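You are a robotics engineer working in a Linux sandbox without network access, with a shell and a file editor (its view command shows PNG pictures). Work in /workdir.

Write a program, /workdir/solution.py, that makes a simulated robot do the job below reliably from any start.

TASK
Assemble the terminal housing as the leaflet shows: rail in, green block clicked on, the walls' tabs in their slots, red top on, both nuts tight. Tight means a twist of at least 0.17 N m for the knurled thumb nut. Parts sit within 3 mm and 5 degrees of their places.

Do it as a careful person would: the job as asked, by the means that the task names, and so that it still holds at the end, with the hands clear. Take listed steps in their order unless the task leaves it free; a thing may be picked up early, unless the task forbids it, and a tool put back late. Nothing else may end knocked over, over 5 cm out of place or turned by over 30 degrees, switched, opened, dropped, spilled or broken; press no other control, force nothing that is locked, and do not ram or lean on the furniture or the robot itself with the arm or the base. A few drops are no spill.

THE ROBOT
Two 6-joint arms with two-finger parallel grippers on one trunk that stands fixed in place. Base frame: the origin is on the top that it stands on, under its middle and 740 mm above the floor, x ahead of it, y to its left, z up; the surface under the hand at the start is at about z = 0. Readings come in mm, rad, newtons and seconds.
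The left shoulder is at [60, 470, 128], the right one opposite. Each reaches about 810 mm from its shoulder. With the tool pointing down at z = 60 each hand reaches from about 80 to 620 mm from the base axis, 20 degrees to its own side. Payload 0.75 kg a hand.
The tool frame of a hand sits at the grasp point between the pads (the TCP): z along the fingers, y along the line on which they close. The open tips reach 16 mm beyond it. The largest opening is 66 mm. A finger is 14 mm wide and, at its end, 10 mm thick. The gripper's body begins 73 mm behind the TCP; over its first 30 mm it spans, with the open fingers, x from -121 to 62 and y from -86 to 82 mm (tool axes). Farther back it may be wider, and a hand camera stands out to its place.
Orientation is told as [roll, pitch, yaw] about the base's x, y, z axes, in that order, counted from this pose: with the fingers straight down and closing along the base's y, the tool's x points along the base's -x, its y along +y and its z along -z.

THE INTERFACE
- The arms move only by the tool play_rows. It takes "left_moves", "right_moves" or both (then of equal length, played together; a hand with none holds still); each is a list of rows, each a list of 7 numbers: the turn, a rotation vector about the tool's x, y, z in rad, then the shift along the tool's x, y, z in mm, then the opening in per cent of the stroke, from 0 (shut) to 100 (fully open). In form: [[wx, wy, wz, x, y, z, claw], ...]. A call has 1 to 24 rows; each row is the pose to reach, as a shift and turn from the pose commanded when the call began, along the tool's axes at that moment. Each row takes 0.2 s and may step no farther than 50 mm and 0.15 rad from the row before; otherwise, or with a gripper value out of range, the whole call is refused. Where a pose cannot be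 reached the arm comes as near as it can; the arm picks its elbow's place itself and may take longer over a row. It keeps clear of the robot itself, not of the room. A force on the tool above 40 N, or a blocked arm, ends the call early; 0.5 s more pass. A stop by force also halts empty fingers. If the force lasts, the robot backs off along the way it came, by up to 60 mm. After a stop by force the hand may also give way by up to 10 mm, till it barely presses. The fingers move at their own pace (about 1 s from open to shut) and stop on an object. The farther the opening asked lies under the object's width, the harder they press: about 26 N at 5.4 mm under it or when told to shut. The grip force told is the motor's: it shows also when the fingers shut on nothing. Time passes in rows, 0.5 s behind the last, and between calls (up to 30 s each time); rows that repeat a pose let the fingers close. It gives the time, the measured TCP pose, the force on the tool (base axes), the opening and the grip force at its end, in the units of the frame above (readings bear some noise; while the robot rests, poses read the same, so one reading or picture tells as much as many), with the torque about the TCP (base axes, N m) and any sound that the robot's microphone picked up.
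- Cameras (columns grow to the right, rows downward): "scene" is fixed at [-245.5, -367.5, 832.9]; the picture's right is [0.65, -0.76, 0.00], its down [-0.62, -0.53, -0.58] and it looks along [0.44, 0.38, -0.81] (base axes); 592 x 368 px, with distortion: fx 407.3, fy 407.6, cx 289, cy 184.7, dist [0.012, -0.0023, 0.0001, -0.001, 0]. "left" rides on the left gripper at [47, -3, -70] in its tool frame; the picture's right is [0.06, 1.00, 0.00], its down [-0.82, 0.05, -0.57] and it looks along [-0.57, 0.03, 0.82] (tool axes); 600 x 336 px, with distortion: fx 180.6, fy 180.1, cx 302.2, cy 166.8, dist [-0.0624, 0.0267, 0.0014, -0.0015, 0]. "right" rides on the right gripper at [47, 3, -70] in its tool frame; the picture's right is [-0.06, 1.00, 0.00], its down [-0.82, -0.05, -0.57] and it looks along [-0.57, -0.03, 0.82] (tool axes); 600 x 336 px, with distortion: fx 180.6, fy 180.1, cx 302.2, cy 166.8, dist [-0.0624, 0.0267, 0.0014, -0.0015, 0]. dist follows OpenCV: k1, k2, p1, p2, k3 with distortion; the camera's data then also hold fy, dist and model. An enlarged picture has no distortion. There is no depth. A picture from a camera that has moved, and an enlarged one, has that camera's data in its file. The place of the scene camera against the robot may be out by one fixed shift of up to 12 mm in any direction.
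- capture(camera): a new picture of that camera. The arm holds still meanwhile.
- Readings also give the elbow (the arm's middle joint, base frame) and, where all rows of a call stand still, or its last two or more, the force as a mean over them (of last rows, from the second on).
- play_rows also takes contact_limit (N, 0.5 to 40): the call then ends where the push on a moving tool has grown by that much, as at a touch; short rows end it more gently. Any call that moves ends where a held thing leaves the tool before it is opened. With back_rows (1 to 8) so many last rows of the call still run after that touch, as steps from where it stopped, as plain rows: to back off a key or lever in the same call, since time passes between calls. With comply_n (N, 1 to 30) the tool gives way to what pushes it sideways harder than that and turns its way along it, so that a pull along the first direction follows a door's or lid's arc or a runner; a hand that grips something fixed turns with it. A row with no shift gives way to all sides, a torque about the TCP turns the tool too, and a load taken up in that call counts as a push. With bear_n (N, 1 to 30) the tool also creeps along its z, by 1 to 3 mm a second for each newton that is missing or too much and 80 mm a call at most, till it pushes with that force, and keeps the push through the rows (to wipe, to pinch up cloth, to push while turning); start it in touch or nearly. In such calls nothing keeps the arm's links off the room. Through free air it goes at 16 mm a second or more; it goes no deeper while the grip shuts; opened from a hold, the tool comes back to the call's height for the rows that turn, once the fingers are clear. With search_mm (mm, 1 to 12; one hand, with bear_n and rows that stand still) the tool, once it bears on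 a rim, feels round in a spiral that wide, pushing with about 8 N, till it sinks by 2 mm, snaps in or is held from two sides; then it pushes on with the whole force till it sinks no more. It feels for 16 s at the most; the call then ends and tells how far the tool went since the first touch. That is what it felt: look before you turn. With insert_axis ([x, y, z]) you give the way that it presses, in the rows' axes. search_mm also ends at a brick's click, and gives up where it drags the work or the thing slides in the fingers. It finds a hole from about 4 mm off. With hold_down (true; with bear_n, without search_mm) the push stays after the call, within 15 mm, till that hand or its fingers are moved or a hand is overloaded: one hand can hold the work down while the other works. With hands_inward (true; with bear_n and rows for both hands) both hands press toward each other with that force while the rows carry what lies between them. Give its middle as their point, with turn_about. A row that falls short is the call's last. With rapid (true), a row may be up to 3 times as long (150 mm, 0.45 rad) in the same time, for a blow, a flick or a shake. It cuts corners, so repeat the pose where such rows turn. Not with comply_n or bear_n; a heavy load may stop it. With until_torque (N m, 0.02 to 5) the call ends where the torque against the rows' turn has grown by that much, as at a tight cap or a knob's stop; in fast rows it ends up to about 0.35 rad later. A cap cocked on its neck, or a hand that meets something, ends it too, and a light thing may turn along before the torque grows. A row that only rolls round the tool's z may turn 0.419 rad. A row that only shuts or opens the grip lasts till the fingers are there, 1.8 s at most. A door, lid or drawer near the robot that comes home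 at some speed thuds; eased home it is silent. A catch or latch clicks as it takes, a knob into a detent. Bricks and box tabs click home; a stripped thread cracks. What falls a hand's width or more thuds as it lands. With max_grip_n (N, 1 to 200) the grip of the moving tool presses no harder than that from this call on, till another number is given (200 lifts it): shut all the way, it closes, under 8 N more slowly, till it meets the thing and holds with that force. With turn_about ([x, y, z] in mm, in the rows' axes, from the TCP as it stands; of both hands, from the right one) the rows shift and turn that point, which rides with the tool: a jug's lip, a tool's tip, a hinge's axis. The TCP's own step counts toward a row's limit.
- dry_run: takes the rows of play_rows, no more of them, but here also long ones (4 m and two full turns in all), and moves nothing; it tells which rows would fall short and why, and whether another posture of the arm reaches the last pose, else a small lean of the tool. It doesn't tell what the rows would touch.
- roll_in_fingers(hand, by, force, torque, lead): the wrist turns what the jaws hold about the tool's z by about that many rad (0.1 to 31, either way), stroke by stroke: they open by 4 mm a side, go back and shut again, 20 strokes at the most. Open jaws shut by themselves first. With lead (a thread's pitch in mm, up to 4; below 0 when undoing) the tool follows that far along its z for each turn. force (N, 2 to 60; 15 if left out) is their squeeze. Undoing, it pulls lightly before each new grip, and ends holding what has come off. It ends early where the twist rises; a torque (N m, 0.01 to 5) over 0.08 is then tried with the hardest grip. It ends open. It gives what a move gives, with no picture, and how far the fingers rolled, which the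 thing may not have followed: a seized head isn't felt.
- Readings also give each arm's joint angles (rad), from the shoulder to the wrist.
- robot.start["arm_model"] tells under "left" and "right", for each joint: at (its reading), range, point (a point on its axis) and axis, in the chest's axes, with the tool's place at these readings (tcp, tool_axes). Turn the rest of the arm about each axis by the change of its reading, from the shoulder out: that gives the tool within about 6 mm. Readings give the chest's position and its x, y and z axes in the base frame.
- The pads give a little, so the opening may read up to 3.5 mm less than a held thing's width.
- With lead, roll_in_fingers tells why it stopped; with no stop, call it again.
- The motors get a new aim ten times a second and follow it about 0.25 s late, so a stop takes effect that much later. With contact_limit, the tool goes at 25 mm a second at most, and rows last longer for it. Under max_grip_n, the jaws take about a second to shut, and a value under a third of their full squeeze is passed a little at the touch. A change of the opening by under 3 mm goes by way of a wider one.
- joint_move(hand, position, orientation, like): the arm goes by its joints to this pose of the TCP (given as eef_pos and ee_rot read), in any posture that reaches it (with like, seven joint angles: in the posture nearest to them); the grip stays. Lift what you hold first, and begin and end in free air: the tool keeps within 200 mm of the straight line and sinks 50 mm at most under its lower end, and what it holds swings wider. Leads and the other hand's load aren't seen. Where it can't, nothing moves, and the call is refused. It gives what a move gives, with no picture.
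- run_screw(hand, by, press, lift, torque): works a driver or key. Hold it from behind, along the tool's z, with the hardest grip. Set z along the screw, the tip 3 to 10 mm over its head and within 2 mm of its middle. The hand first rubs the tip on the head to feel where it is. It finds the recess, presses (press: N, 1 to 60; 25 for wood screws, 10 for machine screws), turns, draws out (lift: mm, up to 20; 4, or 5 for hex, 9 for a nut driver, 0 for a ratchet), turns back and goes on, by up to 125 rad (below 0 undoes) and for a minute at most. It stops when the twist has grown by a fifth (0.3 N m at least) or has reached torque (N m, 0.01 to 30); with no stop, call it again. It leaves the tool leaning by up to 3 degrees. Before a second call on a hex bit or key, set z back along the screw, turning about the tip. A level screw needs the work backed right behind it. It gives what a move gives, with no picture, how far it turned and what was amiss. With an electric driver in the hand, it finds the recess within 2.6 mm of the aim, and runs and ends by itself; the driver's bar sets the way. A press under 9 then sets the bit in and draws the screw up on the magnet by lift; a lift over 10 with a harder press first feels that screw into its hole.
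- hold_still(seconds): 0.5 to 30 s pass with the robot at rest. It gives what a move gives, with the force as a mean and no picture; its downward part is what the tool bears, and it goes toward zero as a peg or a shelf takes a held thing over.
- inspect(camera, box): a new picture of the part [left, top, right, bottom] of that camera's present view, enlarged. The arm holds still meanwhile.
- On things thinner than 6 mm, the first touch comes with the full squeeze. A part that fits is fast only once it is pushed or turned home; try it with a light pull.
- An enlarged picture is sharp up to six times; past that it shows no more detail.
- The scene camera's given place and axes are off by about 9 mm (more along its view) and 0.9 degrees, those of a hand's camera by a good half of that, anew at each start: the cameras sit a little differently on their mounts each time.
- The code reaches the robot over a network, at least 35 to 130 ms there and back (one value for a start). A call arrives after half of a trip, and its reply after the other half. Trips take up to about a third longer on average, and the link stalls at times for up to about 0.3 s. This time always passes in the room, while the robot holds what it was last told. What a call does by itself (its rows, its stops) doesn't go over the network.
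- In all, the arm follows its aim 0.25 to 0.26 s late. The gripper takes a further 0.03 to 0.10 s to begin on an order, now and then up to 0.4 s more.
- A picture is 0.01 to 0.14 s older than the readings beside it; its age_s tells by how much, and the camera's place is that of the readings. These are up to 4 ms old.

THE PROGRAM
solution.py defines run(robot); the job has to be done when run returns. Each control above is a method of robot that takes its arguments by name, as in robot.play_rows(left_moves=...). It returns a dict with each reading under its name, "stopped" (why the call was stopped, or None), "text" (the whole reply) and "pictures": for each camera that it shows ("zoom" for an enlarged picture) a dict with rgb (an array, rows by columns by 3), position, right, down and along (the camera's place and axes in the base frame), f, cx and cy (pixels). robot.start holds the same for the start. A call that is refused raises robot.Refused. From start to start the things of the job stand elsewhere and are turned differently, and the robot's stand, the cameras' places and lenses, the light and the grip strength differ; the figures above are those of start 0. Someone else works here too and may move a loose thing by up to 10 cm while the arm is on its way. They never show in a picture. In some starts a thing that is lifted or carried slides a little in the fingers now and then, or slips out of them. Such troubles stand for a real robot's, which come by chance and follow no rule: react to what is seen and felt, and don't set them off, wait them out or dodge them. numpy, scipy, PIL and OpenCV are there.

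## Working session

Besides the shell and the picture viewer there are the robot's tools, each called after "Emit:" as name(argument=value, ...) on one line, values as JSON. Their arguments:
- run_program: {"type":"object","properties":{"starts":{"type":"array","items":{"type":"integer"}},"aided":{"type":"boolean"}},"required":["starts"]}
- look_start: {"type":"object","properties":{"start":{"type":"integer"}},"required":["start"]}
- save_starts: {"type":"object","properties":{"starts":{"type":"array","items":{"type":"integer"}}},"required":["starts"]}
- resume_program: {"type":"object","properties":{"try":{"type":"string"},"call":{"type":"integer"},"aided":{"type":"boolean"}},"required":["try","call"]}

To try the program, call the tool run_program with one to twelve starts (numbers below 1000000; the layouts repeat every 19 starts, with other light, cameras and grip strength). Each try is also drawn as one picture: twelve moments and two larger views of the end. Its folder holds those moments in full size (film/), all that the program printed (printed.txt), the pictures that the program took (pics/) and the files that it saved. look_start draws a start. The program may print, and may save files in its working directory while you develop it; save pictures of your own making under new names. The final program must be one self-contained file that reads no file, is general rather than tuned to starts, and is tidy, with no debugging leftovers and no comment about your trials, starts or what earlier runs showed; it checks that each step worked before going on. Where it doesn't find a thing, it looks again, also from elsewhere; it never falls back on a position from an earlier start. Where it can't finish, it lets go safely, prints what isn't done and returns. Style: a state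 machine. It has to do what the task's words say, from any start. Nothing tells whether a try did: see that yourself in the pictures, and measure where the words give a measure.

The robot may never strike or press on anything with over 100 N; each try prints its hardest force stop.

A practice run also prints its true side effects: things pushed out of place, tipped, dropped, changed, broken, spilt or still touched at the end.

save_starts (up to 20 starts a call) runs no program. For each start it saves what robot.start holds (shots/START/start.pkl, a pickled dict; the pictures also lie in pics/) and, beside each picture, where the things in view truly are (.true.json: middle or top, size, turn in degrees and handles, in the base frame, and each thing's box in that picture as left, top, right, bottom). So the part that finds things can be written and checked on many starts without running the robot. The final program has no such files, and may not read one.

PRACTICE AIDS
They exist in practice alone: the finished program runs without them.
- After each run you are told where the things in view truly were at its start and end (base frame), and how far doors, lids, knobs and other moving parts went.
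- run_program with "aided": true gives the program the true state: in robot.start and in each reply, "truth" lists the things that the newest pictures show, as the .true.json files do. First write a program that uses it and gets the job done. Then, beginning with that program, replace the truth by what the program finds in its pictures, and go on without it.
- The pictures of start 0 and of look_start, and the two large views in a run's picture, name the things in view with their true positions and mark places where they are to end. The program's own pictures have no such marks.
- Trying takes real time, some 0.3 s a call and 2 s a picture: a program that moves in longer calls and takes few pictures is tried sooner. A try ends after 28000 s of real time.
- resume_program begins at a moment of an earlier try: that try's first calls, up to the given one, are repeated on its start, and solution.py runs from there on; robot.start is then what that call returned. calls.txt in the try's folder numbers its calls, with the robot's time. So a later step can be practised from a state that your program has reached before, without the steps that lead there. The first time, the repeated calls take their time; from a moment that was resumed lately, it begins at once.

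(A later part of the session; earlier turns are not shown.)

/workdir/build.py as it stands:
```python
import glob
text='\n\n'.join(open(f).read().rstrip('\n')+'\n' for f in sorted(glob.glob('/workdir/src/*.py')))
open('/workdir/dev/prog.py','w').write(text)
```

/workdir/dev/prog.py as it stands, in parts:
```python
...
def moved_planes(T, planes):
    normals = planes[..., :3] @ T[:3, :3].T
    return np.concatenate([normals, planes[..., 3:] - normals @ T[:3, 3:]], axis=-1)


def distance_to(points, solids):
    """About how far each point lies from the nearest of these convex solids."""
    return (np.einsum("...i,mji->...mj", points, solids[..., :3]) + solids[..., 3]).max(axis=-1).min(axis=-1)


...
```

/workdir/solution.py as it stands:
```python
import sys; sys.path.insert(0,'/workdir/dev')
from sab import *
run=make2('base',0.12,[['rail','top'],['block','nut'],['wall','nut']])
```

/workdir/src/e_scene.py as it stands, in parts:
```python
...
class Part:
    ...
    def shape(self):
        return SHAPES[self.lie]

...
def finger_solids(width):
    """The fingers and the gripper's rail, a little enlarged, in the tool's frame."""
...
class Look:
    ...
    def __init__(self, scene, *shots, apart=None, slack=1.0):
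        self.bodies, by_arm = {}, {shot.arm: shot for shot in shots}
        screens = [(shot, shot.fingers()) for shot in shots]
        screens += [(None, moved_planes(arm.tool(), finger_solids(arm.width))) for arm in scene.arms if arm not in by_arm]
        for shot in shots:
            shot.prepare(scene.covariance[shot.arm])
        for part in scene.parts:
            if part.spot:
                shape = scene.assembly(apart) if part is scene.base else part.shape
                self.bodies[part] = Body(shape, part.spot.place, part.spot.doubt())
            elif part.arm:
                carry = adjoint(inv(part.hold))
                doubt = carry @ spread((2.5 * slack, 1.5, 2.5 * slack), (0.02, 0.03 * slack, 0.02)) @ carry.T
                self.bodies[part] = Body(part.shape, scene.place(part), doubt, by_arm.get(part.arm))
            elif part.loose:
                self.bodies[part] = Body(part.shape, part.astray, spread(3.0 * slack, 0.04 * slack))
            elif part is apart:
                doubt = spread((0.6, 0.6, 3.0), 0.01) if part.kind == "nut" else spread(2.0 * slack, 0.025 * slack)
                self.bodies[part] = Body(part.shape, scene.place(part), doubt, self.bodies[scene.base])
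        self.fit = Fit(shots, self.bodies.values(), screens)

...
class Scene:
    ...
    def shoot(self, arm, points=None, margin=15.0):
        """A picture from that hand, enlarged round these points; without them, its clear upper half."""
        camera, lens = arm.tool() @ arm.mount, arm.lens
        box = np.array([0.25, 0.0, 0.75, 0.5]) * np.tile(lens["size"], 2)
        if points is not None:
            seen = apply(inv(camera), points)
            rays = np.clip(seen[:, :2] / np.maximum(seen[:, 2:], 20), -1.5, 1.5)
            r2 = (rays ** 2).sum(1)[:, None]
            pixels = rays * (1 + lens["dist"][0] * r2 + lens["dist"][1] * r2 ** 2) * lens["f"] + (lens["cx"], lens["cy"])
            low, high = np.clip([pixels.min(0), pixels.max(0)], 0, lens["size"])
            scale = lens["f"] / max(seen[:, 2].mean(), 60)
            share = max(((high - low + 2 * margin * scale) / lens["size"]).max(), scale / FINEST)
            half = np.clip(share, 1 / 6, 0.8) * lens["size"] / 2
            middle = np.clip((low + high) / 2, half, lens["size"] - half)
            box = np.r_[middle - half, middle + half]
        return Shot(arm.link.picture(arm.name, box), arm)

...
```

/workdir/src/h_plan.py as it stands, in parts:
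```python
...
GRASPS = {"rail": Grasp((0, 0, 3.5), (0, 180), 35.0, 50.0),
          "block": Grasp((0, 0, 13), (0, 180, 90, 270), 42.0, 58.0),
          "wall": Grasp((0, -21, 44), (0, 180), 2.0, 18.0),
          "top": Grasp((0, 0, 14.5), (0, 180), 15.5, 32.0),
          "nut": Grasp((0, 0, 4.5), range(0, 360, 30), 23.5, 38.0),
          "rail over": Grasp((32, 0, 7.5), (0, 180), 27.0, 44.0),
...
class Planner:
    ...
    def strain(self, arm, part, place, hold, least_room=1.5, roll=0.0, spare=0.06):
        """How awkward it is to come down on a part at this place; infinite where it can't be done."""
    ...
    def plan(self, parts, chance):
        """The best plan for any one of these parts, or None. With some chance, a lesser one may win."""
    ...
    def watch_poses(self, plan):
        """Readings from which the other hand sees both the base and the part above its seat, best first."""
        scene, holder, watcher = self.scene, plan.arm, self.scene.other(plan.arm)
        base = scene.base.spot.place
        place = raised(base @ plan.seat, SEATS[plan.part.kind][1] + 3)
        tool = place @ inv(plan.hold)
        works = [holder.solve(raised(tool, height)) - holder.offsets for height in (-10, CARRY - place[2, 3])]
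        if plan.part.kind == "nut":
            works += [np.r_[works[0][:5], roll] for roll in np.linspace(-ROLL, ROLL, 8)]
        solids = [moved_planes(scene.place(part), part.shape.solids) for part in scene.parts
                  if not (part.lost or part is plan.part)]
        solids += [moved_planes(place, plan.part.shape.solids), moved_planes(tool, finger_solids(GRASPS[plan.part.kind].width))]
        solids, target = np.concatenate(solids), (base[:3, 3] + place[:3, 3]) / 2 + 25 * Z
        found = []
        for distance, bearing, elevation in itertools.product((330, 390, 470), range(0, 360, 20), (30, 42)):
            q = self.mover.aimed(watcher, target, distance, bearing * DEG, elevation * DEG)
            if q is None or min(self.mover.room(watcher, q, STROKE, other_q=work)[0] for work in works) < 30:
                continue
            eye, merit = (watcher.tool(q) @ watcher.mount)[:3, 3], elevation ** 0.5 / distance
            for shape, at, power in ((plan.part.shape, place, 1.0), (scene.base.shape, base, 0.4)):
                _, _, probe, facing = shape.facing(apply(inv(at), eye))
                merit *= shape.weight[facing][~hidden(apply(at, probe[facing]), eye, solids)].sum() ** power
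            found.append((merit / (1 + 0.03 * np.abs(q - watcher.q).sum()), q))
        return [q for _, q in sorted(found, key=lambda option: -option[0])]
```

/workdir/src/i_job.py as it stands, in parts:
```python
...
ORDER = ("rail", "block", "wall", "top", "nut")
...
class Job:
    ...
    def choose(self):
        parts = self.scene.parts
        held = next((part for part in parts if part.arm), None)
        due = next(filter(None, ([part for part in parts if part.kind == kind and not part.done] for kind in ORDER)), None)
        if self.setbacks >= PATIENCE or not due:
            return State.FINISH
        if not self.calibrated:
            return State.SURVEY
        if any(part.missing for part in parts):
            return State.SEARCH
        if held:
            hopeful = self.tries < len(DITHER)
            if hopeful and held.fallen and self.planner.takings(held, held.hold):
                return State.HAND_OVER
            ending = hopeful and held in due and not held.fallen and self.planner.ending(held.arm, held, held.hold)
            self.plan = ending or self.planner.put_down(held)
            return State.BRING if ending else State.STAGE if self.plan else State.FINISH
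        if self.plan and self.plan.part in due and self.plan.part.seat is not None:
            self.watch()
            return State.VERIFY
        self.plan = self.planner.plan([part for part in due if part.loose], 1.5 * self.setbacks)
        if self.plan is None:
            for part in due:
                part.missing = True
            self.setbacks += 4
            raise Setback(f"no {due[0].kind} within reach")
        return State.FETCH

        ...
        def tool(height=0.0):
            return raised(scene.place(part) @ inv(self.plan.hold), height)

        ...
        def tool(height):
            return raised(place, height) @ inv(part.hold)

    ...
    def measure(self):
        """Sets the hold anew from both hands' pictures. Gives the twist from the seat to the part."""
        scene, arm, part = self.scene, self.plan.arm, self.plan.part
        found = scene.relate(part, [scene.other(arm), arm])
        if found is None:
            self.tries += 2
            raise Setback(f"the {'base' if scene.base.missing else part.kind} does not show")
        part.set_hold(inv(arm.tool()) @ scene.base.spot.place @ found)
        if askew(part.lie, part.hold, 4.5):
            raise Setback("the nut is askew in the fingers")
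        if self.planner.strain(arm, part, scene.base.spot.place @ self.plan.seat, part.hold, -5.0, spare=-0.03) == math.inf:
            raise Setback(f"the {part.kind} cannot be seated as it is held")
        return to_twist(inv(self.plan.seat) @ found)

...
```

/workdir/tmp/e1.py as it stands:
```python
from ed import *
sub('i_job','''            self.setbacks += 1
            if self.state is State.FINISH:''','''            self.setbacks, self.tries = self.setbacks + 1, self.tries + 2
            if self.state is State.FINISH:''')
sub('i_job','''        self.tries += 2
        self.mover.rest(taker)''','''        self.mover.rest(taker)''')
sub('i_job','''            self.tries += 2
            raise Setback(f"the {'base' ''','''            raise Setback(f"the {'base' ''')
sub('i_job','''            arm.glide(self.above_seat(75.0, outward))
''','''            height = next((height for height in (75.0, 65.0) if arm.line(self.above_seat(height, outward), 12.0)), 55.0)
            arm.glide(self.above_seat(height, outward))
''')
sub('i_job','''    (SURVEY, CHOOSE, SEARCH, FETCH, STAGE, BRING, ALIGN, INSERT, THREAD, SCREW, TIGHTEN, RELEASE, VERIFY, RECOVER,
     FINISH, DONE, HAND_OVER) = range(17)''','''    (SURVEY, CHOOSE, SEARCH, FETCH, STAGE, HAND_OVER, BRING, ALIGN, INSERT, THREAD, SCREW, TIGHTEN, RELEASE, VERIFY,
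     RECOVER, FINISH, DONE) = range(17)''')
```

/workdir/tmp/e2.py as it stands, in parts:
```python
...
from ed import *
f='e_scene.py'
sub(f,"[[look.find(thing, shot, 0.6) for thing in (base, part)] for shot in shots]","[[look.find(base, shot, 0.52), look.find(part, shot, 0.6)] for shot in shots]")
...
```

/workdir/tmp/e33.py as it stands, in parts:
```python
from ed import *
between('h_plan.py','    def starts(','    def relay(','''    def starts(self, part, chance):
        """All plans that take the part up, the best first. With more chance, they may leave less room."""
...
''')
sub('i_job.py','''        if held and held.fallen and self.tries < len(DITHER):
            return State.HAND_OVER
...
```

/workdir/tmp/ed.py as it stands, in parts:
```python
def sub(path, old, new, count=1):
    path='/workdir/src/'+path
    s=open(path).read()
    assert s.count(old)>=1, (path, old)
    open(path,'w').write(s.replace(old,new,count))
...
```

```bash
cd /workdir && cat src/g_survey.py
```

```text
# --------------------------------------------------------------------------- finding things

SWEEP = ((-10, 88), (210, 82), (430, 72), (620, 55))     # x of a strip of table, and how steeply to look at it
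TABLE_AREA = ((-220, -620), (760, 620))
# For each lie: height and colour of its upper face, cell size of its plan, the turns to try in the plan, and
# the further turns that give about the same footprint (in degrees).
Signs = collections.namedtuple("Signs", "height channel cell yaws alike", defaults=[(0,)])
SIGNS = {"leaflet": Signs(0.0, GREY, 6.0, range(0, 360, 3)),
         "base": Signs(DECK, YELLOW, 4.0, range(0, 180, 5)),
         "top": Signs(10.0, RED, 4.0, range(0, 180, 5)),
         "rail": Signs(15.0, GREY, 3.0, range(0, 180, 4)),
         "rail over": Signs(19.0, GREY, 3.0, range(0, 180, 4)),
         "block": Signs(30.5, GREEN, 3.0, range(0, 90, 6), (0, 90)),
         "block over": Signs(25.0, GREEN, 3.0, range(0, 90, 6), (0, 90)),
         "block on side": Signs(40.0, GREEN, 3.0, range(0, 180, 6), (0, 180)),
         "block on end": Signs(38.0, GREEN, 3.0, range(0, 180, 6), (0, 180)),
         "wall": Signs(63.0, GREY, 2.5, range(0, 360, 4)),
         "wall over": Signs(55.0, GREY, 2.5, range(0, 360, 4)),
         "wall on back": Signs(2.0, GREY, 3.0, range(0, 180, 4), (0, 180)),
         "wall on ends": Signs(44.0, GREY, 3.0, range(0, 180, 4), (0, 180)),
         "nut": Signs(15.0, GREY, 2.5, range(1)),
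         "nut over": Signs(12.0, GREY, 2.5, range(1)),
         "nut on rim": Signs(18.0, GREY, 2.5, range(1), range(0, 360, 45)),
         "nut aslant": Signs(14.0, GREY, 2.5, range(1), range(0, 360, 45))}
# A fit of a part; it has sightings if the part lies flat on the table.
Find = collections.namedtuple("Find", "merit lie place sightings")
NO_FIND = Find(0.0, None, None, [])
SURE = 0.8            # a find of less merit may be something else


def around(point, radius):
    return point[:2] - radius, point[:2] + radius


def table_pixels(rgb):
    """Which pixels have about the table's hue."""
    red, green, blue = np.moveaxis(rgb + 1, -1, 0)
    return (red > 50) & (np.abs(green / red - TABLE_COLOUR[1]) < 0.09) & (np.abs(blue / red - TABLE_COLOUR[2]) < 0.15)


def colour_gains(shots):
    """The gains that give the table its usual hue in this camera."""
    pixels = np.concatenate([shot.raw[::4, ::4].reshape(-1, 3) for shot in shots])
    gains = np.ones(3)
    for _ in range(3):
        table = pixels[table_pixels(pixels * gains)]
        if len(table) > 0.1 * len(pixels):
            gains = TABLE_COLOUR / np.median(table / table[:, :1], axis=0)
    return gains / gains.mean()


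def tint(shot, lie):
    """How much each pixel looks like the upper face of a part in this lie, from 0 to 1."""
    rgb, channel = shot.blurred(0.7), SIGNS[lie].channel
    light = rgb.mean(axis=2)
    amount = rgb @ CHANNELS[channel] / (light + 25) - (0.2 if channel in (YELLOW, GREEN) else 0)
    if channel != GREY:
        return np.clip(amount / 0.5, 0, 1)
    table = table_pixels(rgb)
    level = np.median(light[table]) if table.any() else 90.0
    if lie == "leaflet":
        return np.where(table, 0, 0.5 + 0.5 * np.clip(amount / 0.4, 0, 1) * np.clip((light / level - 1.1) / 0.4, 0, 1))
    return np.clip(amount / 0.45, 0, 1) * np.clip((light / level - 0.5) / 0.4, 0, 1)


@functools.cache
def footprint_filters(lie):
    """For each turn, a filter that gives 1 on the part's footprint with nothing round it."""
    shape, signs = SHAPES[lie], SIGNS[lie]
    half = round(np.linalg.norm(shape.corners[:, :2], axis=1).max() / signs.cell) + 9
    line = np.arange(-3 * half, 3 * half + 1) * signs.cell / 3
    x, y = np.meshgrid(line, line)
    inside = np.hypot(x, y) < (12 if lie.startswith("nut") else 0)
    for height in (1.0, signs.height - 0.5):
        points = np.dstack([x, y, np.full(x.shape, height), np.ones(x.shape)])
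        for planes in shape.solids:
            inside |= (points @ planes.T <= 0.2).all(axis=2)
    inside = inside.astype(np.float32)
    weights = cv2.GaussianBlur(inside, (0, 0), 2) - cv2.GaussianBlur(inside, (0, 0), 6 if lie in EDGE_ON else 10)
    if lie == "leaflet":
        weights *= y < -60
        weights[weights < 0] *= weights[weights > 0].sum() / -weights[weights < 0].sum()
    weights *= 9 / (weights * inside).sum()
    turns = [3 * rot(-Z * yaw * DEG)[:2, :2] for yaw in signs.yaws]
    return [cv2.warpAffine(weights, np.c_[turn, 3 * half - turn @ (half, half)], (2 * half + 1,) * 2,
                           flags=cv2.INTER_LINEAR | cv2.WARP_INVERSE_MAP) for turn in turns]


class Survey:
    """Finds the parts: by their footprints in a plan of the table first, then by their edges."""

    def __init__(self, scene, mover):
        self.scene, self.mover = scene, mover

    def _uncovered(self, shot, known):
        """Which pixels show neither the fingers nor one of the known parts."""
        uncovered = shot.past_fingers.copy()
        for part in known:
            seen = apply(inv(shot.camera) @ self.scene.place(part), part.shape.point)
            if (seen[:, 2] > 20).sum() > 2:
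                hull = cv2.convexHull(shot.pixels(seen[seen[:, 2] > 20]).astype(np.int32))
                cv2.fillConvexPoly(uncovered, hull, 0)
                cv2.polylines(uncovered, [hull], True, 0, 5)
        return uncovered

    def _plan(self, lie, shots, area, support):
        """A view from above, as the mean tint of these pictures at the height of the lie's upper face."""
        signs, parts = SIGNS[lie], self.scene.parts
        x, y = np.meshgrid(*(np.arange(low, high, signs.cell) for low, high in zip(*area)))
        points = np.dstack([x, y, np.full(x.shape, support + signs.height)])
        total, weight = np.zeros(x.shape), np.zeros(x.shape)
        showing = {lie} | {part.kind for part in parts if lie == "base" and part.seat is not None}
        known = [part for part in parts if not (part.lost or part.missing or (part.seat is not None and lie == "base"))
                 and (not support or part.kind in ("leaflet", "nut"))]
        for shot in shots:
            shot.prepare(self.scene.covariance[shot.arm])
            seen = apply(inv(shot.camera), points).astype(np.float32)
            blur = max(0.3 * signs.cell * shot.f / max(shot.camera[2, 3] - support - signs.height, 50), 0.3)
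            tints = np.max([tint(shot, shown) for shown in showing], axis=0)
            layers = np.dstack([cv2.GaussianBlur(tints, (0, 0), blur), self._uncovered(shot, known)])
            plan = cv2.remap(layers.astype(np.float32), shot.pixels(seen).astype(np.float32), None, cv2.INTER_LINEAR)
            steep = plan[..., 1] * (seen[..., 2] > 20) * (shot.camera[2, 3] ** 2 / (seen ** 2).sum(axis=2)) ** 3
            total, weight = total + plan[..., 0] * steep, weight + steep
        unseen = 0.4 if lie == "leaflet" else 0.0
        return ((total + 1e-5 * unseen) / (weight + 1e-5)).astype(np.float32)

    def _possible(self, lie, place):
        """Whether a part could lie here, off the robot's feet, the leaflet and its own twin."""
        scene, point = self.scene, place[:3, 3]
        taken = [(np.zeros(3), 55.0)] + [(arm.shoulder, 100.0) for arm in scene.arms]
        taken += [(scene.place(twin)[:3, 3], 12.0) for twin in scene.parts
                  if lie in twin.lies and not (twin.lost or twin.missing)]
        if not scene.leaflet.lost:
            if distance_to(point[None] + 10 * Z, moved_planes(scene.leaflet.spot.place, scene.leaflet.shape.solids)) < 0:
                return False
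        return all(np.linalg.norm((point - centre)[:2]) > radius for centre, radius in taken)

    def candidates(self, lie, shots, area=TABLE_AREA, count=7, support=0.0):
        """The likeliest places of a part in this lie, on a support of this height, best first, with their scores."""
        plan, signs = self._plan(lie, shots, area, support), SIGNS[lie]
        best, best_yaw = np.full(plan.shape, -1, np.float32), np.zeros(plan.shape)
        for yaw, kernel in zip(signs.yaws, footprint_filters(lie)):
            score = cv2.filter2D(plan, -1, kernel, borderType=cv2.BORDER_REPLICATE)
            best_yaw[score > best], best = yaw * DEG, np.maximum(best, score)
        found = []
        while len(found) < count and best.max() > 0.22:
            row, column = np.unravel_index(best.argmax(), best.shape)
            place = flat(*(area[0] + signs.cell * np.array([column, row])), best_yaw[row, column], support)
            if self._possible(lie, place):
                found.append((place, best.max()))
            cv2.circle(best, (int(column), int(row)), 10, -1, -1)
        return found

    def _confirm(self, part, guess, shots):
        """Fits the part's edges near a guess on the table, in each picture by itself."""
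        turn = 0.001 if part.lie in ROUND else max(0.05, 3 / part.size)
        part.put(spot=Spot(guess, 2 * SIGNS[part.lie].cell, turn))
        counts = [Look(self.scene, shot).in_view(part, shot) for shot in shots]
        shares, places, sightings = [], [], []
        for index in np.argsort(counts)[::-1][:3]:
            if counts[index] > 0.4 * max(counts):
                look = Look(self.scene, shots[index])
                shares.append(look.find(part, shots[index], least=0.7) or 0.5)
                if shares[-1] > 0.5:
                    places.append(look.place(part))
                    sightings.append(look.sighting(part, shots[index]))
        if not places:
            return NO_FIND
        discord = np.linalg.norm(np.ptp(places, axis=0)[:2, 3])
        return Find((max(shares) + np.mean(shares)) / 2 - 0.012 * min(discord, 10), part.lie, places[0], sightings)

    def _confirm_astray(self, part, guess, shots):
        """Fits the part's edges near a guess in any pose, in all pictures at once."""
        part.put(astray=guess)
        look = Look(self.scene, *shots, slack=4.0)
        shares = [look.find(part, shot, least=0.55) for shot in shots]
        place = look.place(part)
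        others = [moved_planes(self.scene.place(other), other.shape.solids) for other in self.scene.parts
                  if not (other.lost or other is part)]
        points = apply(place, part.shape.point)
        clash = np.mean((distance_to(points, np.concatenate(others)) < 0.5) | (points[:, 2] < -2.5))
        shares = [share and look.fit.support(shot, look.bodies[part])[0] for share, shot in zip(shares, shots)]
        merit = np.mean(np.maximum(shares, 0.4)) - max(0.0, clash - 0.1) - 0.04
        return Find(merit, part.lie, place, []) if merit > 0.68 else NO_FIND

    def best_find(self, part, shots, area, lies, count=7, supports=(0.0,)):
        """The best fit of a part within an area, in one of these lies and on one of these supports."""
        lie, spot, astray = part.lie, part.spot, part.astray
        found = [NO_FIND]
        for part.lie, support in itertools.product(lies, supports):
            part.put()
            for guess, _ in self.candidates(part.lie, shots, area, count, support):
                if part is self.scene.base and spot and guess[:2, 0] @ spot.place[:2, 0] < 0:
                    guess = guess @ HALF_TURN
                confirm = self._confirm_astray if support else self._confirm
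                fits = [confirm(part, guess @ flat(0, 0, turn * DEG), shots) for turn in SIGNS[part.lie].alike]
                part.put()
                found += [fit for fit in fits if fit.merit and self._possible(fit.lie, fit.place)]
                if any(fit.merit > SURE for fit in found if fit.lie == part.lie):
                    break
        note("locate", part.kind, supports, [(f.lie, f.merit, f.place[:3, 3], yaw_of(f.place) / DEG, math.acos(f.place[2, 2] * .99999) / DEG) for f in sorted(found, key=lambda o: -o[0])[:3] if f.merit])
        part.lie = lie
        part.put(spot=spot, astray=astray)
        return max(found, key=lambda find: find.merit)

    def adopt(self, part, find):
        """Takes a find for the part's place; tells whether there was one."""
        if not find.merit:
            return False
        part.lie, part.missing = find.lie, False
        if find.sightings:
            part.put(spot=Spot(find.place, 30.0, 0.01 if part.lie in ROUND else 0.3))
        else:
            part.put(astray=find.place)
        for sighting in find.sightings:
            sighting.spot = part.spot
            self.scene.learn(sighting)
        return True

    def locate(self, part, shots, area=TABLE_AREA):
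        """Looks for a part that stands upright on the table; tells whether it was found."""
        return self.adopt(part, self.best_find(part, shots, area, [part.kind]))

    def sweep(self, arm, side=0.52, ahead=0.0):
        """Pictures of that arm's half of the table, from above everything that stands on it."""
        shots = []
        for x, elevation in SWEEP:
            target = np.array([x + ahead, side * arm.shoulder[1], 0.0])
            q = self.mover.aimed(arm, target, 400 / math.sin(elevation * DEG), 0.0, elevation * DEG)
            if q is not None and self.mover.go(arm, q, floor=290.0):
                shots.append(self.scene.shoot(arm))
        return shots

    def calibration_poses(self, arm, count):
        """Views of the base that together tell most about the arm's joints and camera."""
        base = self.scene.base.spot.place
        target = base[:3, 3] + DECK * Z
        bearing = math.atan2(*(target - arm.shoulder)[1::-1])
        options = []
        for distance, aside, elevation, roll in itertools.product(
                (260, 330), range(-120, 121, 60), (38, 55, 75), (-145, -90, 0, 90, 145)):
            q = self.mover.aimed(arm, target, distance, bearing + aside * DEG, elevation * DEG, roll * DEG)
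            if q is not None and self.mover.room(arm, q, STROKE, other_q=False)[0] > 45 and arm.tool(q)[2, 3] > 150:
                carry = adjoint(inv(arm.tool(q) @ arm.mount) @ base)
                noise = carry @ spread((0.15, 0.15, 0.4), 0.002) @ carry.T + READING_DOUBT
                J = np.c_[arm.camera_slopes(q), -carry[:, LEVEL]]
                options.append((q, J.T @ np.linalg.solve(noise, J)))
        known, chosen = np.diag(np.r_[OFFSET_DOUBT, MOUNT_DOUBT, 30, 30, 1] ** -2.0), []
        for _ in range(min(count, len(options))):
            q, gain = options.pop(int(np.argmax([np.linalg.slogdet(known + gain)[1] for _, gain in options])))
            known = known + gain
            chosen.append(q)
        return chosen

    def calibrate(self, arm):
        """Shows the base to this hand from many sides; tells whether it saw it often enough."""
        scene, poses, seen = self.scene, self.calibration_poses(arm, 6), 0
        while poses:
            q = poses.pop(int(np.argmin([np.abs(q - arm.q).sum() for q in poses])))
            if self.mover.bring(arm, q, margin=35.0, floor=110.0):
                seen += (scene.check(arm, scene.base, margin=15.0 if seen > 2 else 45.0)
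                         or self.locate(scene.base, [scene.shoot(arm)], around(scene.base.spot.place[:3, 3], 170)))
        return seen >= 4

    def look_down(self, arm, point, height, floor=40.0, skip=0):
        """A wide picture of the table round a point, from about this height; None where there is no way."""
        bearing = math.atan2(*(point - arm.shoulder)[1::-1])
        views = [self.mover.aimed(arm, point, height / math.sin(elevation * DEG), bearing, elevation * DEG, roll * DEG)
                 for elevation in (85, 72, 60, 48) for roll in (0, 90, -90)]
        views = [q for q in views if q is not None and arm.tool(q)[2, 3] - TIP > floor
                 and self.mover.room(arm, q, STROKE, other_q=False)[0] > 25]
        for q in views[skip:skip + 3]:
            if self.mover.bring(arm, q, floor=floor):
                return self.scene.shoot(arm)
        return None

    def close_views(self, arms, point, size):
        """Enlarged pictures of what lies round a point: one from above, and two aslant from different sides."""
        shots, sights = [], []
        box = point + np.array(list(itertools.product((-size, size), (-size, size), (0, 40))))
        for elevations in ((80, 68), (50, 60), (50, 60)):
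            for arm, elevation, aside in itertools.product(arms, elevations, (0, 50, -50, 100, -100)):
                bearing = math.atan2(*(point - arm.shoulder)[1::-1]) + aside * DEG
                sight = rot(Z * bearing) @ rot(Y * elevation * DEG) @ X
                q = self.mover.aimed(arm, point, 290.0, bearing, elevation * DEG)
                if (q is not None and all(sight @ other < math.cos(25 * DEG) for other in sights[:1])
                        and all(sight @ other < math.cos(45 * DEG) for other in sights[1:])
                        and self.mover.room(arm, q, STROKE, other_q=False)[0] > 25
                        and self.mover.bring(arm, q, floor=100.0)):
                    shots.append(self.scene.shoot(arm, box, 0.0))
                    sights.append(sight)
                    break
        return shots

    def meet_base(self, shots):
        """Finds the base with each hand in turn, which also gives their cameras a first calibration."""
        scene, base = self.scene, self.scene.base
        for guess, _ in self.candidates("base", shots):
            point, seen = guess[:3, 3], set()
            for arm, skip in itertools.product(scene.arms, (0, 1)):
                shot = self.look_down(arm, point, 410.0, floor=290.0, skip=skip)
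                if shot and self.locate(base, [shot], around(point, 130)):
                    point = base.spot.place[:3, 3]
                    seen.add(arm)
            if seen:
                return True
        return False

    def overviews(self, arms, point):
        """Wide pictures with the area that they tell of: round a point if there is one, then of the whole table."""
        for (height, skip), arm in itertools.product(((350.0, 0), (420.0, 3)), arms if point is not None else ()):
            shot = self.look_down(arm, point, height, floor=110.0, skip=skip)
            if shot:
                yield [shot], around(point, 170)
        for side, ahead in ((0.4, 60.0), (0.75, -40.0)):
            shots = []
            for arm in arms:
                self.mover.rest(self.scene.other(arm))
                shots += self.sweep(arm, side, ahead)
            yield shots, TABLE_AREA

    def hints(self, part, shots, area):
        """Points where wide pictures suggest that a part lies, the likeliest first."""
        find = self.best_find(part, shots, area, part.lies, 2)
        blobs = [blob for lie in part.lies for blob in self.candidates(lie, shots, area, 2)]
        blobs += [(find.place, 2.0)] if find.merit > SURE else []
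        return [place[:3, 3] * (1, 1, 0) for place, _ in sorted(blobs, key=lambda blob: -blob[1])[:len(part.lies) + 2]]

    def identify(self, part, arms, point, reach):
        """Finds from close by how a part lies within this reach of a point."""
        shots = self.close_views(sorted(arms, key=lambda arm: np.linalg.norm(arm.shoulder - point)), point,
                                 part.size + reach)
        if len(shots) < 2:
            return NO_FIND
        area = around(point, part.size + reach + 15)
        finds = [self.best_find(part, shots, area, part.lies, 2)]
        if finds[0].merit < 0.9:
            finds.append(self.best_find(part, shots, area, part.lies, 2, (12.0, 40.0, 72.0)))
        keep((self, part, shots, point, reach), None)
        return max(finds, key=lambda find: find.merit)

    def search(self, part):
        """Looks for a part where it was last, then all over the table; tells whether it was found."""
        arms, last, tried, best = [arm for arm in self.scene.arms if arm.held is None], None, [], NO_FIND
        if not part.lost:
            last = self.scene.place(part)[:3, 3] * (1, 1, 0)
            arms.sort(key=lambda arm: np.linalg.norm(arm.shoulder - last))
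        for shots, area in self.overviews(arms, last):
            if part.kind not in GRASPS:
                if self.locate(part, shots, area):
                    return True
                continue
            looks = [(point, 25.0) for point in self.hints(part, shots, area)] + [(last, 80.0)] * (last is not None)
            for point, reach in looks:
                if all(reach > before or np.linalg.norm(point - other) > part.size for other, before in tried):
                    tried.append((point, reach))
                    best = max(best, self.identify(part, arms, point, reach), key=lambda find: find.merit)
                    if best.merit > SURE:
                        return self.adopt(part, best)
        return best.merit > 0.7 and self.adopt(part, best)
```

```bash
cd /workdir/tmp && sed -i "s/'i_job'/'i_job.py'/g" e1.py && cat >> e1.py <<'E'
sub('e_scene.py','''        screens += [(None, moved_planes(arm.tool(), finger_solids(arm.width))) for arm in scene.arms if arm not in by_arm]
''','''        screens += [(None, moved_planes(arm.tool(), finger_solids(arm.width)))
                    for arm in scene.arms if arm not in by_arm]
''')
sub('e_scene.py','''            pixels = rays * (1 + lens["dist"][0] * r2 + lens["dist"][1] * r2 ** 2) * lens["f"] + (lens["cx"], lens["cy"])
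''','''            bent = rays * (1 + lens["dist"][0] * r2 + lens["dist"][1] * r2 ** 2)
            pixels = bent * lens["f"] + (lens["cx"], lens["cy"])
''')
sub('g_survey.py','''            if distance_to(point[None] + 10 * Z, moved_planes(scene.leaflet.spot.place, scene.leaflet.shape.solids)) < 0:
''','''            stand = moved_planes(scene.leaflet.spot.place, scene.leaflet.shape.solids)
            if distance_to(point[None] + 10 * Z, stand) < 0:
''')
sub('h_plan.py','''        solids += [moved_planes(place, plan.part.shape.solids), moved_planes(tool, finger_solids(GRASPS[plan.part.kind].width))]
''','''        solids += [moved_planes(place, plan.part.shape.solids),
                   moved_planes(tool, finger_solids(GRASPS[plan.part.kind].width))]
''')
sub('i_job.py','''        due = next(filter(None, ([part for part in parts if part.kind == kind and not part.done] for kind in ORDER)), None)
''','''        undone = ([part for part in parts if part.kind == kind and not part.done] for kind in ORDER)
        due = next(filter(None, undone), None)
''')
sub('i_job.py','''        if self.planner.strain(arm, part, scene.base.spot.place @ self.plan.seat, part.hold, -5.0, spare=-0.03) == math.inf:
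''','''        place = scene.base.spot.place @ self.plan.seat
        if self.planner.strain(arm, part, place, part.hold, -5.0, spare=-0.03) == math.inf:
''')
E
python3 e1.py; cd .. && python3 build.py && python3 release.py && python3 tmp/lint.py; wc solution.py; grep -n "note(\|keep(" solution.py
```

```text
undefined []
unused defs ['align', 'choose', 'fetch', 'finish', 'hand_over', 'insert', 'recover', 'release', 'run', 'screw', 'survey', 'thread', 'tighten', 'verify']
unused names ['words']
long []
  2409  14608 120355 solution.py
```

```bash
cd /workdir && grep -n "words" solution.py; cat src/a_geom.py; cp solution.py old/solution_034.py
```

```text
import collections
import enum
import functools
import itertools
import math

import cv2
import numpy as np
from scipy.spatial.transform import Rotation

# --------------------------------------------------------------------------- geometry
# Lengths are in mm, angles in rad. A pose is a 4 x 4 matrix; a twist is [shift, turn].

X, Y, Z = np.eye(3)
DEG = math.pi / 180
TOOL_DOWN = np.diag([-1.0, 1.0, -1.0])


def note(*words):
    pass


def keep(look, wanted):
    pass


def pose(place=(0, 0, 0), turn=None):
    T = np.eye(4)
    T[:3, 3] = place
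    if turn is not None:
        T[:3, :3] = turn
    return T


def rot(vector):
    return cv2.Rodrigues(np.asarray(vector, float))[0]


def rotvec(R):
    return Rotation.from_matrix(R).as_rotvec()


def flat(x, y, yaw, z=0.0):
    """The pose of a thing that stands level."""
    return pose((x, y, z), rot(Z * yaw))


HALF_TURN = flat(0, 0, math.pi)


def raised(T, height):
    return pose(height * Z) @ T


def yaw_of(T):
    return math.atan2(T[1, 0], T[0, 0])


def inv(T):
    return pose(-T[:3, :3].T @ T[:3, 3], T[:3, :3].T)


def apply(T, points):
    return np.asarray(points, float) @ T[:3, :3].T + T[:3, 3]


def from_twist(twist):
    return pose(twist[:3], rot(twist[3:]))


def to_twist(T):
    return np.r_[T[:3, 3], rotvec(T[:3, :3])]


def adjoint(T):
    A = np.zeros((6, 6))
    A[:3, :3] = A[3:, 3:] = T[:3, :3]
    A[:3, 3:] = np.cross(T[:3, 3], T[:3, :3].T).T
    return A


def unit(v):
    v = np.asarray(v, float)
    return v / np.maximum(np.linalg.norm(v, axis=-1, keepdims=True), 1e-9)


def spread(shift, turn):
    """A pose's covariance from its standard deviations (one number or three for each)."""
    return np.diag(np.r_[np.broadcast_to(shift, 3), np.broadcast_to(turn, 3)].astype(float) ** 2)


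def box_planes(low, high):
    """A box as six half-spaces n . p + d <= 0."""
    return np.c_[np.r_[np.eye(3), -np.eye(3)], np.r_[-np.maximum(low, high), np.minimum(low, high)]]


def moved_planes(T, planes):
    normals = planes[..., :3] @ T[:3, :3].T
    return np.concatenate([normals, planes[..., 3:] - normals @ T[:3, 3:]], axis=-1)


def distance_to(points, solids):
    """About how far each point lies from the nearest of these convex solids."""
    return (np.einsum("...i,mji->...mj", points, solids[..., :3]) + solids[..., 3]).max(axis=-1).min(axis=-1)


def hidden(points, eye, solids):
    """Which points have one of the convex solids between them and the eye."""
    if len(solids) == 0 or len(points) == 0:
        return np.zeros(len(points), bool)
    near = np.einsum("nk,mjk->nmj", points, solids[..., :3]) + solids[..., 3]
    far = solids[..., :3] @ eye + solids[..., 3]
    change = far - near
    change[np.abs(change) < 1e-9] = 1e-9
    share = -near / change
    enter = np.where(change < 0, share, 0).max(axis=2)
    leave = np.where(change > 0, share, 1).min(axis=2)
    return (enter < leave).any(axis=1)


def camera_pose(data):
    """A camera's pose as a picture's data give it."""
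    u, _, v = np.linalg.svd(np.array([data["right"], data["down"], data["along"]]).T)
    return pose(data["position"], u @ v)
```

Emit:
run_program(starts=[125,126,127,128,129,130,131,132,133,134])

```text
start 125: the program ran to its end; ended at 1113 s after 621 calls; force stops 0; side effects: none; picture: runs/034_start125/film.png
truly, at the start (base frame, mm): slotted housing base middle [202.0, 40.0, 40.0], turned -86.0 degrees; top hat rail middle [376.0, -324.0, 10.0], turned 86.0 degrees; bent housing wall middle [217.0, 265.0, 32.0], turned -86.0 degrees; bent housing wall middle [334.0, 34.0, 32.0], turned -95.0 degrees; housing top middle [271.0, -167.0, 15.0], turned -176.0 degrees; terminal block middle [124.0, 212.0, 16.0], turned -114.0 degrees; knurled thumb nut middle [326.0, 157.0, 8.0], turned -116.0 degrees; knurled thumb nut middle [415.0, 94.0, 8.0], turned -137.0 degrees; housing leaflet middle [565.0, 27.0, 133.0], turned -85.0 degrees
truly, at the end (base frame, mm): slotted housing base middle [205.0, 41.0, 40.0], turned -86.0 degrees; top hat rail middle [205.0, 40.0, 26.0], turned 94.0 degrees; bent housing wall middle [182.0, 40.0, 40.0], turned -86.0 degrees; bent housing wall middle [227.0, 43.0, 40.0], turned 94.0 degrees; housing top middle [205.0, 41.0, 78.0], turned -86.0 degrees; knurled thumb nut middle [201.0, 96.0, 80.0], turned -5.0 degrees; knurled thumb nut middle [209.0, -14.0, 80.0], turned -10.0 degrees
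FETCH: the wall is not where it was
A nut is turned with 0.26 N m.
A nut is turned with 0.33 N m.
The housing is assembled and both nuts are tight.

start 126: the program ran to its end; ended at 1233 s after 660 calls; force stops 0; side effects: none; picture: runs/034_start126/film.png
truly, at the start (base frame, mm): slotted housing base middle [272.0, 8.0, 40.0], turned -78.0 degrees; top hat rail middle [308.0, -152.0, 10.0], turned -154.0 degrees; bent housing wall middle [145.0, 283.0, 32.0], turned 91.0 degrees; bent housing wall middle [423.0, 281.0, 32.0], turned -131.0 degrees; housing top middle [355.0, -394.0, 15.0], turned -122.0 degrees; terminal block middle [397.0, 81.0, 16.0], turned 121.0 degrees; knurled thumb nut middle [243.0, 192.0, 8.0], turned 59.0 degrees; knurled thumb nut middle [297.0, 190.0, 8.0], turned 21.0 degrees; housing leaflet middle [621.0, 41.0, 133.0], turned -87.0 degrees
truly, at the end (base frame, mm): slotted housing base middle [275.0, 18.0, 40.0], turned -78.0 degrees; top hat rail middle [275.0, 18.0, 26.0], turned 102.0 degrees; bent housing wall middle [298.0, 23.0, 40.0], turned 102.0 degrees; bent housing wall middle [253.0, 13.0, 40.0], turned -78.0 degrees; housing top middle [275.0, 18.0, 78.0], turned -78.0 degrees; terminal block middle [275.0, 18.0, 42.0], turned 102.0 degrees; knurled thumb nut middle [264.0, 72.0, 80.0], turned 177.0 degrees; knurled thumb nut middle [287.0, -36.0, 80.0], turned 27.0 degrees
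FETCH: the rail is not where it was
FETCH: stopped in row 11 (left hand): the held thing left the tool; the commanded pose is now the measured one
The nut slipped from the left hand.
A nut is turned with 0.30 N m.
A nut is turned with 0.27 N m.
The housing is assembled and both nuts are tight.

start 127: the program ran to its end; ended at 1165 s after 640 calls; force stops 0; side effects: none; picture: runs/034_start127/film.png
truly, at the start (base frame, mm): slotted housing base middle [367.0, 109.0, 40.0], turned -103.0 degrees; top hat rail middle [401.0, -229.0, 10.0], turned 111.0 degrees; bent housing wall middle [208.0, 302.0, 32.0], turned 66.0 degrees; bent housing wall middle [367.0, 358.0, 32.0], turned -139.0 degrees; housing top middle [189.0, -334.0, 15.0], turned -28.0 degrees; terminal block middle [217.0, 169.0, 16.0], turned -140.0 degrees; knurled thumb nut middle [467.0, -76.0, 8.0], turned -126.0 degrees; knurled thumb nut middle [389.0, -60.0, 8.0], turned 9.0 degrees; housing leaflet middle [607.0, -134.0, 133.0], turned -88.0 degrees
truly, at the end (base frame, mm): slotted housing base middle [362.0, 112.0, 40.0], turned -105.0 degrees; top hat rail middle [361.0, 112.0, 26.0], turned -104.0 degrees; bent housing wall middle [340.0, 119.0, 40.0], turned -105.0 degrees; bent housing wall middle [383.0, 107.0, 40.0], turned 75.0 degrees; housing top middle [361.0, 114.0, 78.0], turned 75.0 degrees; terminal block middle [361.0, 112.0, 42.0], turned -104.0 degrees; knurled thumb nut middle [376.0, 166.0, 80.0], turned 17.0 degrees; knurled thumb nut middle [348.0, 59.0, 80.0], turned 156.0 degrees; housing leaflet middle [607.0, -134.0, 133.0], turned -88.0 degrees
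FETCH: the rail is not where it was
A nut is turned with 0.25 N m.
A nut is turned with 0.29 N m.
The housing is assembled and both nuts are tight.

start 128: the program ran to its end; ended at 1025 s after 571 calls; force stops 0; side effects: none; picture: runs/034_start128/film.png
truly, at the start (base frame, mm): slotted housing base middle [245.0, 28.0, 40.0], turned -85.0 degrees; top hat rail middle [405.0, -53.0, 10.0], turned 79.0 degrees; bent housing wall middle [105.0, 227.0, 32.0], turned 115.0 degrees; bent housing wall middle [390.0, 306.0, 32.0], turned -45.0 degrees; housing top middle [144.0, -203.0, 15.0], turned -75.0 degrees; terminal block middle [490.0, 165.0, 16.0], turned 68.0 degrees; knurled thumb nut middle [517.0, 57.0, 8.0], turned 36.0 degrees; knurled thumb nut middle [431.0, -207.0, 8.0], turned -18.0 degrees; housing leaflet middle [665.0, 9.0, 133.0], turned -93.0 degrees
truly, at the end (base frame, mm): slotted housing base middle [247.0, 28.0, 40.0], turned -86.0 degrees; top hat rail middle [247.0, 29.0, 26.0], turned 94.0 degrees; bent housing wall middle [269.0, 30.0, 40.0], turned 94.0 degrees; bent housing wall middle [224.0, 27.0, 40.0], turned -85.0 degrees; housing top middle [247.0, 27.0, 78.0], turned -85.0 degrees; terminal block middle [247.0, 29.0, 42.0], turned 94.0 degrees; knurled thumb nut middle [243.0, 83.0, 80.0], turned 172.0 degrees; knurled thumb nut middle [251.0, -27.0, 80.0], turned 127.0 degrees
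FETCH: stopped in row 11 (left hand): the held thing left the tool; the commanded pose is now the measured one
The block slipped from the left hand.
A nut is turned with 0.26 N m.
A nut is turned with 0.30 N m.
The housing is assembled and both nuts are tight.

start 129: the program ran to its end; ended at 1040 s after 570 calls; force stops 0; side effects: none; picture: runs/034_start129/film.png
truly, at the start (base frame, mm): slotted housing base middle [237.0, 9.0, 40.0], turned 134.0 degrees; top hat rail middle [413.0, -433.0, 10.0], turned 69.0 degrees; bent housing wall middle [197.0, 270.0, 32.0], turned -22.0 degrees; bent housing wall middle [441.0, 329.0, 32.0], turned -13.0 degrees; housing top middle [175.0, -245.0, 15.0], turned -3.0 degrees; terminal block middle [314.0, -172.0, 16.0], turned 30.0 degrees; knurled thumb nut middle [371.0, 245.0, 8.0], turned -92.0 degrees; knurled thumb nut middle [471.0, 40.0, 8.0], turned 80.0 degrees; housing leaflet middle [675.0, 8.0, 133.0], turned -89.0 degrees
truly, at the end (base frame, mm): slotted housing base middle [236.0, 11.0, 40.0], turned 133.0 degrees; top hat rail middle [236.0, 10.0, 26.0], turned 133.0 degrees; bent housing wall middle [253.0, 27.0, 40.0], turned 134.0 degrees; bent housing wall middle [220.0, -4.0, 40.0], turned -47.0 degrees; housing top middle [236.0, 10.0, 78.0], turned 133.0 degrees; terminal block middle [236.0, 10.0, 42.0], turned 133.0 degrees; knurled thumb nut middle [199.0, 51.0, 80.0], turned -31.0 degrees; knurled thumb nut middle [274.0, -29.0, 80.0], turned 99.0 degrees
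A nut is turned with 0.30 N m.
A nut is turned with 0.29 N m.
The housing is assembled and both nuts are tight.

start 130: the program ran to its end; ended at 1131 s after 641 calls; force stops 0; side effects: none; picture: runs/034_start130/film.png
truly, at the start (base frame, mm): slotted housing base middle [326.0, 124.0, 40.0], turned 140.0 degrees; top hat rail middle [569.0, -254.0, 10.0], turned -152.0 degrees; bent housing wall middle [499.0, 147.0, 32.0], turned 99.0 degrees; bent housing wall middle [331.0, 337.0, 32.0], turned -78.0 degrees; housing top middle [148.0, -248.0, 15.0], turned 98.0 degrees; terminal block middle [384.0, -92.0, 16.0], turned -151.0 degrees; knurled thumb nut middle [292.0, -80.0, 8.0], turned -122.0 degrees; knurled thumb nut middle [461.0, -72.0, 8.0], turned -58.0 degrees; housing leaflet middle [660.0, 52.0, 133.0], turned -88.0 degrees
truly, at the end (base frame, mm): slotted housing base middle [326.0, 124.0, 40.0], turned 140.0 degrees; top hat rail middle [325.0, 125.0, 26.0], turned -40.0 degrees; bent housing wall middle [340.0, 141.0, 40.0], turned 140.0 degrees; bent housing wall middle [311.0, 107.0, 40.0], turned -40.0 degrees; housing top middle [325.0, 125.0, 78.0], turned 140.0 degrees; terminal block middle [325.0, 125.0, 42.0], turned -40.0 degrees; knurled thumb nut middle [368.0, 88.0, 80.0], turned -2.0 degrees; knurled thumb nut middle [284.0, 159.0, 80.0], turned 64.0 degrees
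A nut is turned with 0.27 N m.
A nut is turned with 0.26 N m.
The housing is assembled and both nuts are tight.

start 131: the program ran to its end; ended at 952 s after 519 calls; force stops 0; side effects: none; picture: runs/034_start131/film.png
truly, at the start (base frame, mm): slotted housing base middle [193.0, 2.0, 40.0], turned -88.0 degrees; top hat rail middle [230.0, -245.0, 10.0], turned 161.0 degrees; bent housing wall middle [94.0, 209.0, 32.0], turned 140.0 degrees; bent housing wall middle [301.0, 197.0, 32.0], turned -167.0 degrees; housing top middle [28.0, -189.0, 15.0], turned -171.0 degrees; terminal block middle [203.0, -126.0, 16.0], turned 179.0 degrees; knurled thumb nut middle [373.0, 126.0, 8.0], turned 102.0 degrees; knurled thumb nut middle [360.0, 67.0, 8.0], turned -171.0 degrees; housing leaflet middle [508.0, -87.0, 133.0], turned -91.0 degrees
truly, at the end (base frame, mm): slotted housing base middle [193.0, 3.0, 40.0], turned -89.0 degrees; top hat rail middle [192.0, 3.0, 26.0], turned -89.0 degrees; bent housing wall middle [215.0, 4.0, 40.0], turned 91.0 degrees; bent housing wall middle [170.0, 3.0, 40.0], turned -89.0 degrees; housing top middle [193.0, 3.0, 78.0], turned -89.0 degrees; terminal block middle [192.0, 3.0, 42.0], turned -89.0 degrees; knurled thumb nut middle [194.0, -52.0, 80.0], turned -149.0 degrees; knurled thumb nut middle [192.0, 58.0, 80.0], turned -50.0 degrees; housing leaflet middle [508.0, -87.0, 133.0], turned -91.0 degrees
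A nut is turned with 0.25 N m.
A nut is turned with 0.32 N m.
The housing is assembled and both nuts are tight.

start 132: the program ran to its end; ended at 1045 s after 583 calls; force stops 0; side effects: none; picture: runs/034_start132/film.png
truly, at the start (base frame, mm): slotted housing base middle [229.0, 23.0, 40.0], turned -99.0 degrees; top hat rail middle [423.0, -336.0, 10.0], turned -157.0 degrees; bent housing wall middle [225.0, 277.0, 32.0], turned -167.0 degrees; bent housing wall middle [402.0, 137.0, 32.0], turned -9.0 degrees; housing top middle [212.0, -259.0, 15.0], turned 46.0 degrees; terminal block middle [411.0, 267.0, 16.0], turned -59.0 degrees; knurled thumb nut middle [106.0, 27.0, 8.0], turned 163.0 degrees; knurled thumb nut middle [401.0, -227.0, 8.0], turned -109.0 degrees; housing leaflet middle [614.0, 110.0, 133.0], turned -89.0 degrees
truly, at the end (base frame, mm): slotted housing base middle [226.0, 25.0, 40.0], turned -98.0 degrees; top hat rail middle [226.0, 26.0, 26.0], turned -98.0 degrees; bent housing wall middle [248.0, 23.0, 40.0], turned 82.0 degrees; bent housing wall middle [203.0, 29.0, 40.0], turned -98.0 degrees; housing top middle [226.0, 25.0, 78.0], turned 82.0 degrees; terminal block middle [226.0, 26.0, 42.0], turned -98.0 degrees; knurled thumb nut middle [234.0, 80.0, 80.0], turned -47.0 degrees; knurled thumb nut middle [218.0, -29.0, 80.0], turned 42.0 degrees
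FETCH: the wall is not where it was
A nut is turned with 0.34 N m.
A nut is turned with 0.33 N m.
The housing is assembled and both nuts are tight.

start 133: the program ran to its end; ended at 1002 s after 563 calls; force stops 0; side effects: none; picture: runs/034_start133/film.png
truly, at the start (base frame, mm): slotted housing base middle [231.0, -4.0, 40.0], turned -88.0 degrees; top hat rail middle [231.0, -355.0, 10.0], turned 180.0 degrees; bent housing wall middle [242.0, 253.0, 32.0], turned -73.0 degrees; bent housing wall middle [340.0, 225.0, 32.0], turned 96.0 degrees; housing top middle [319.0, -222.0, 15.0], turned 178.0 degrees; terminal block middle [371.0, -60.0, 16.0], turned -147.0 degrees; knurled thumb nut middle [66.0, -220.0, 8.0], turned -99.0 degrees; knurled thumb nut middle [315.0, -141.0, 8.0], turned -92.0 degrees; housing leaflet middle [595.0, -59.0, 133.0], turned -93.0 degrees
truly, at the end (base frame, mm): slotted housing base middle [230.0, -8.0, 40.0], turned -88.0 degrees; top hat rail middle [230.0, -9.0, 26.0], turned -88.0 degrees; bent housing wall middle [207.0, -8.0, 40.0], turned -88.0 degrees; bent housing wall middle [252.0, -7.0, 40.0], turned 92.0 degrees; housing top middle [230.0, -8.0, 78.0], turned -88.0 degrees; terminal block middle [230.0, -9.0, 42.0], turned -88.0 degrees; knurled thumb nut middle [232.0, -63.0, 80.0], turned 17.0 degrees; knurled thumb nut middle [228.0, 47.0, 80.0], turned 22.0 degrees
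FETCH: the wall is not where it was
A nut is turned with 0.26 N m.
A nut is turned with 0.28 N m.
The housing is assembled and both nuts are tight.

start 134: the program ran to its end; ended at 996 s after 531 calls; force stops 0; side effects: none; picture: runs/034_start134/film.png
truly, at the start (base frame, mm): slotted housing base middle [203.0, 6.0, 40.0], turned -70.0 degrees; top hat rail middle [333.0, -182.0, 10.0], turned -118.0 degrees; bent housing wall middle [233.0, 267.0, 32.0], turned -121.0 degrees; bent housing wall middle [429.0, 322.0, 32.0], turned 30.0 degrees; housing top middle [150.0, -238.0, 15.0], turned 28.0 degrees; terminal block middle [389.0, 107.0, 16.0], turned -94.0 degrees; knurled thumb nut middle [426.0, -214.0, 8.0], turned -136.0 degrees; knurled thumb nut middle [326.0, 90.0, 8.0], turned -66.0 degrees; housing leaflet middle [571.0, 27.0, 133.0], turned -94.0 degrees
truly, at the end (base frame, mm): slotted housing base middle [203.0, 7.0, 40.0], turned -71.0 degrees; top hat rail middle [203.0, 8.0, 26.0], turned -71.0 degrees; bent housing wall middle [224.0, 15.0, 40.0], turned 109.0 degrees; bent housing wall middle [181.0, 0.0, 40.0], turned -71.0 degrees; housing top middle [202.0, 6.0, 78.0], turned 109.0 degrees; terminal block middle [203.0, 8.0, 42.0], turned -71.0 degrees; knurled thumb nut middle [221.0, -45.0, 80.0], turned -106.0 degrees; knurled thumb nut middle [185.0, 59.0, 80.0], turned 21.0 degrees
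A nut is turned with 0.27 N m.
A nut is turned with 0.37 N m.
The housing is assembled and both nuts are tight.
```

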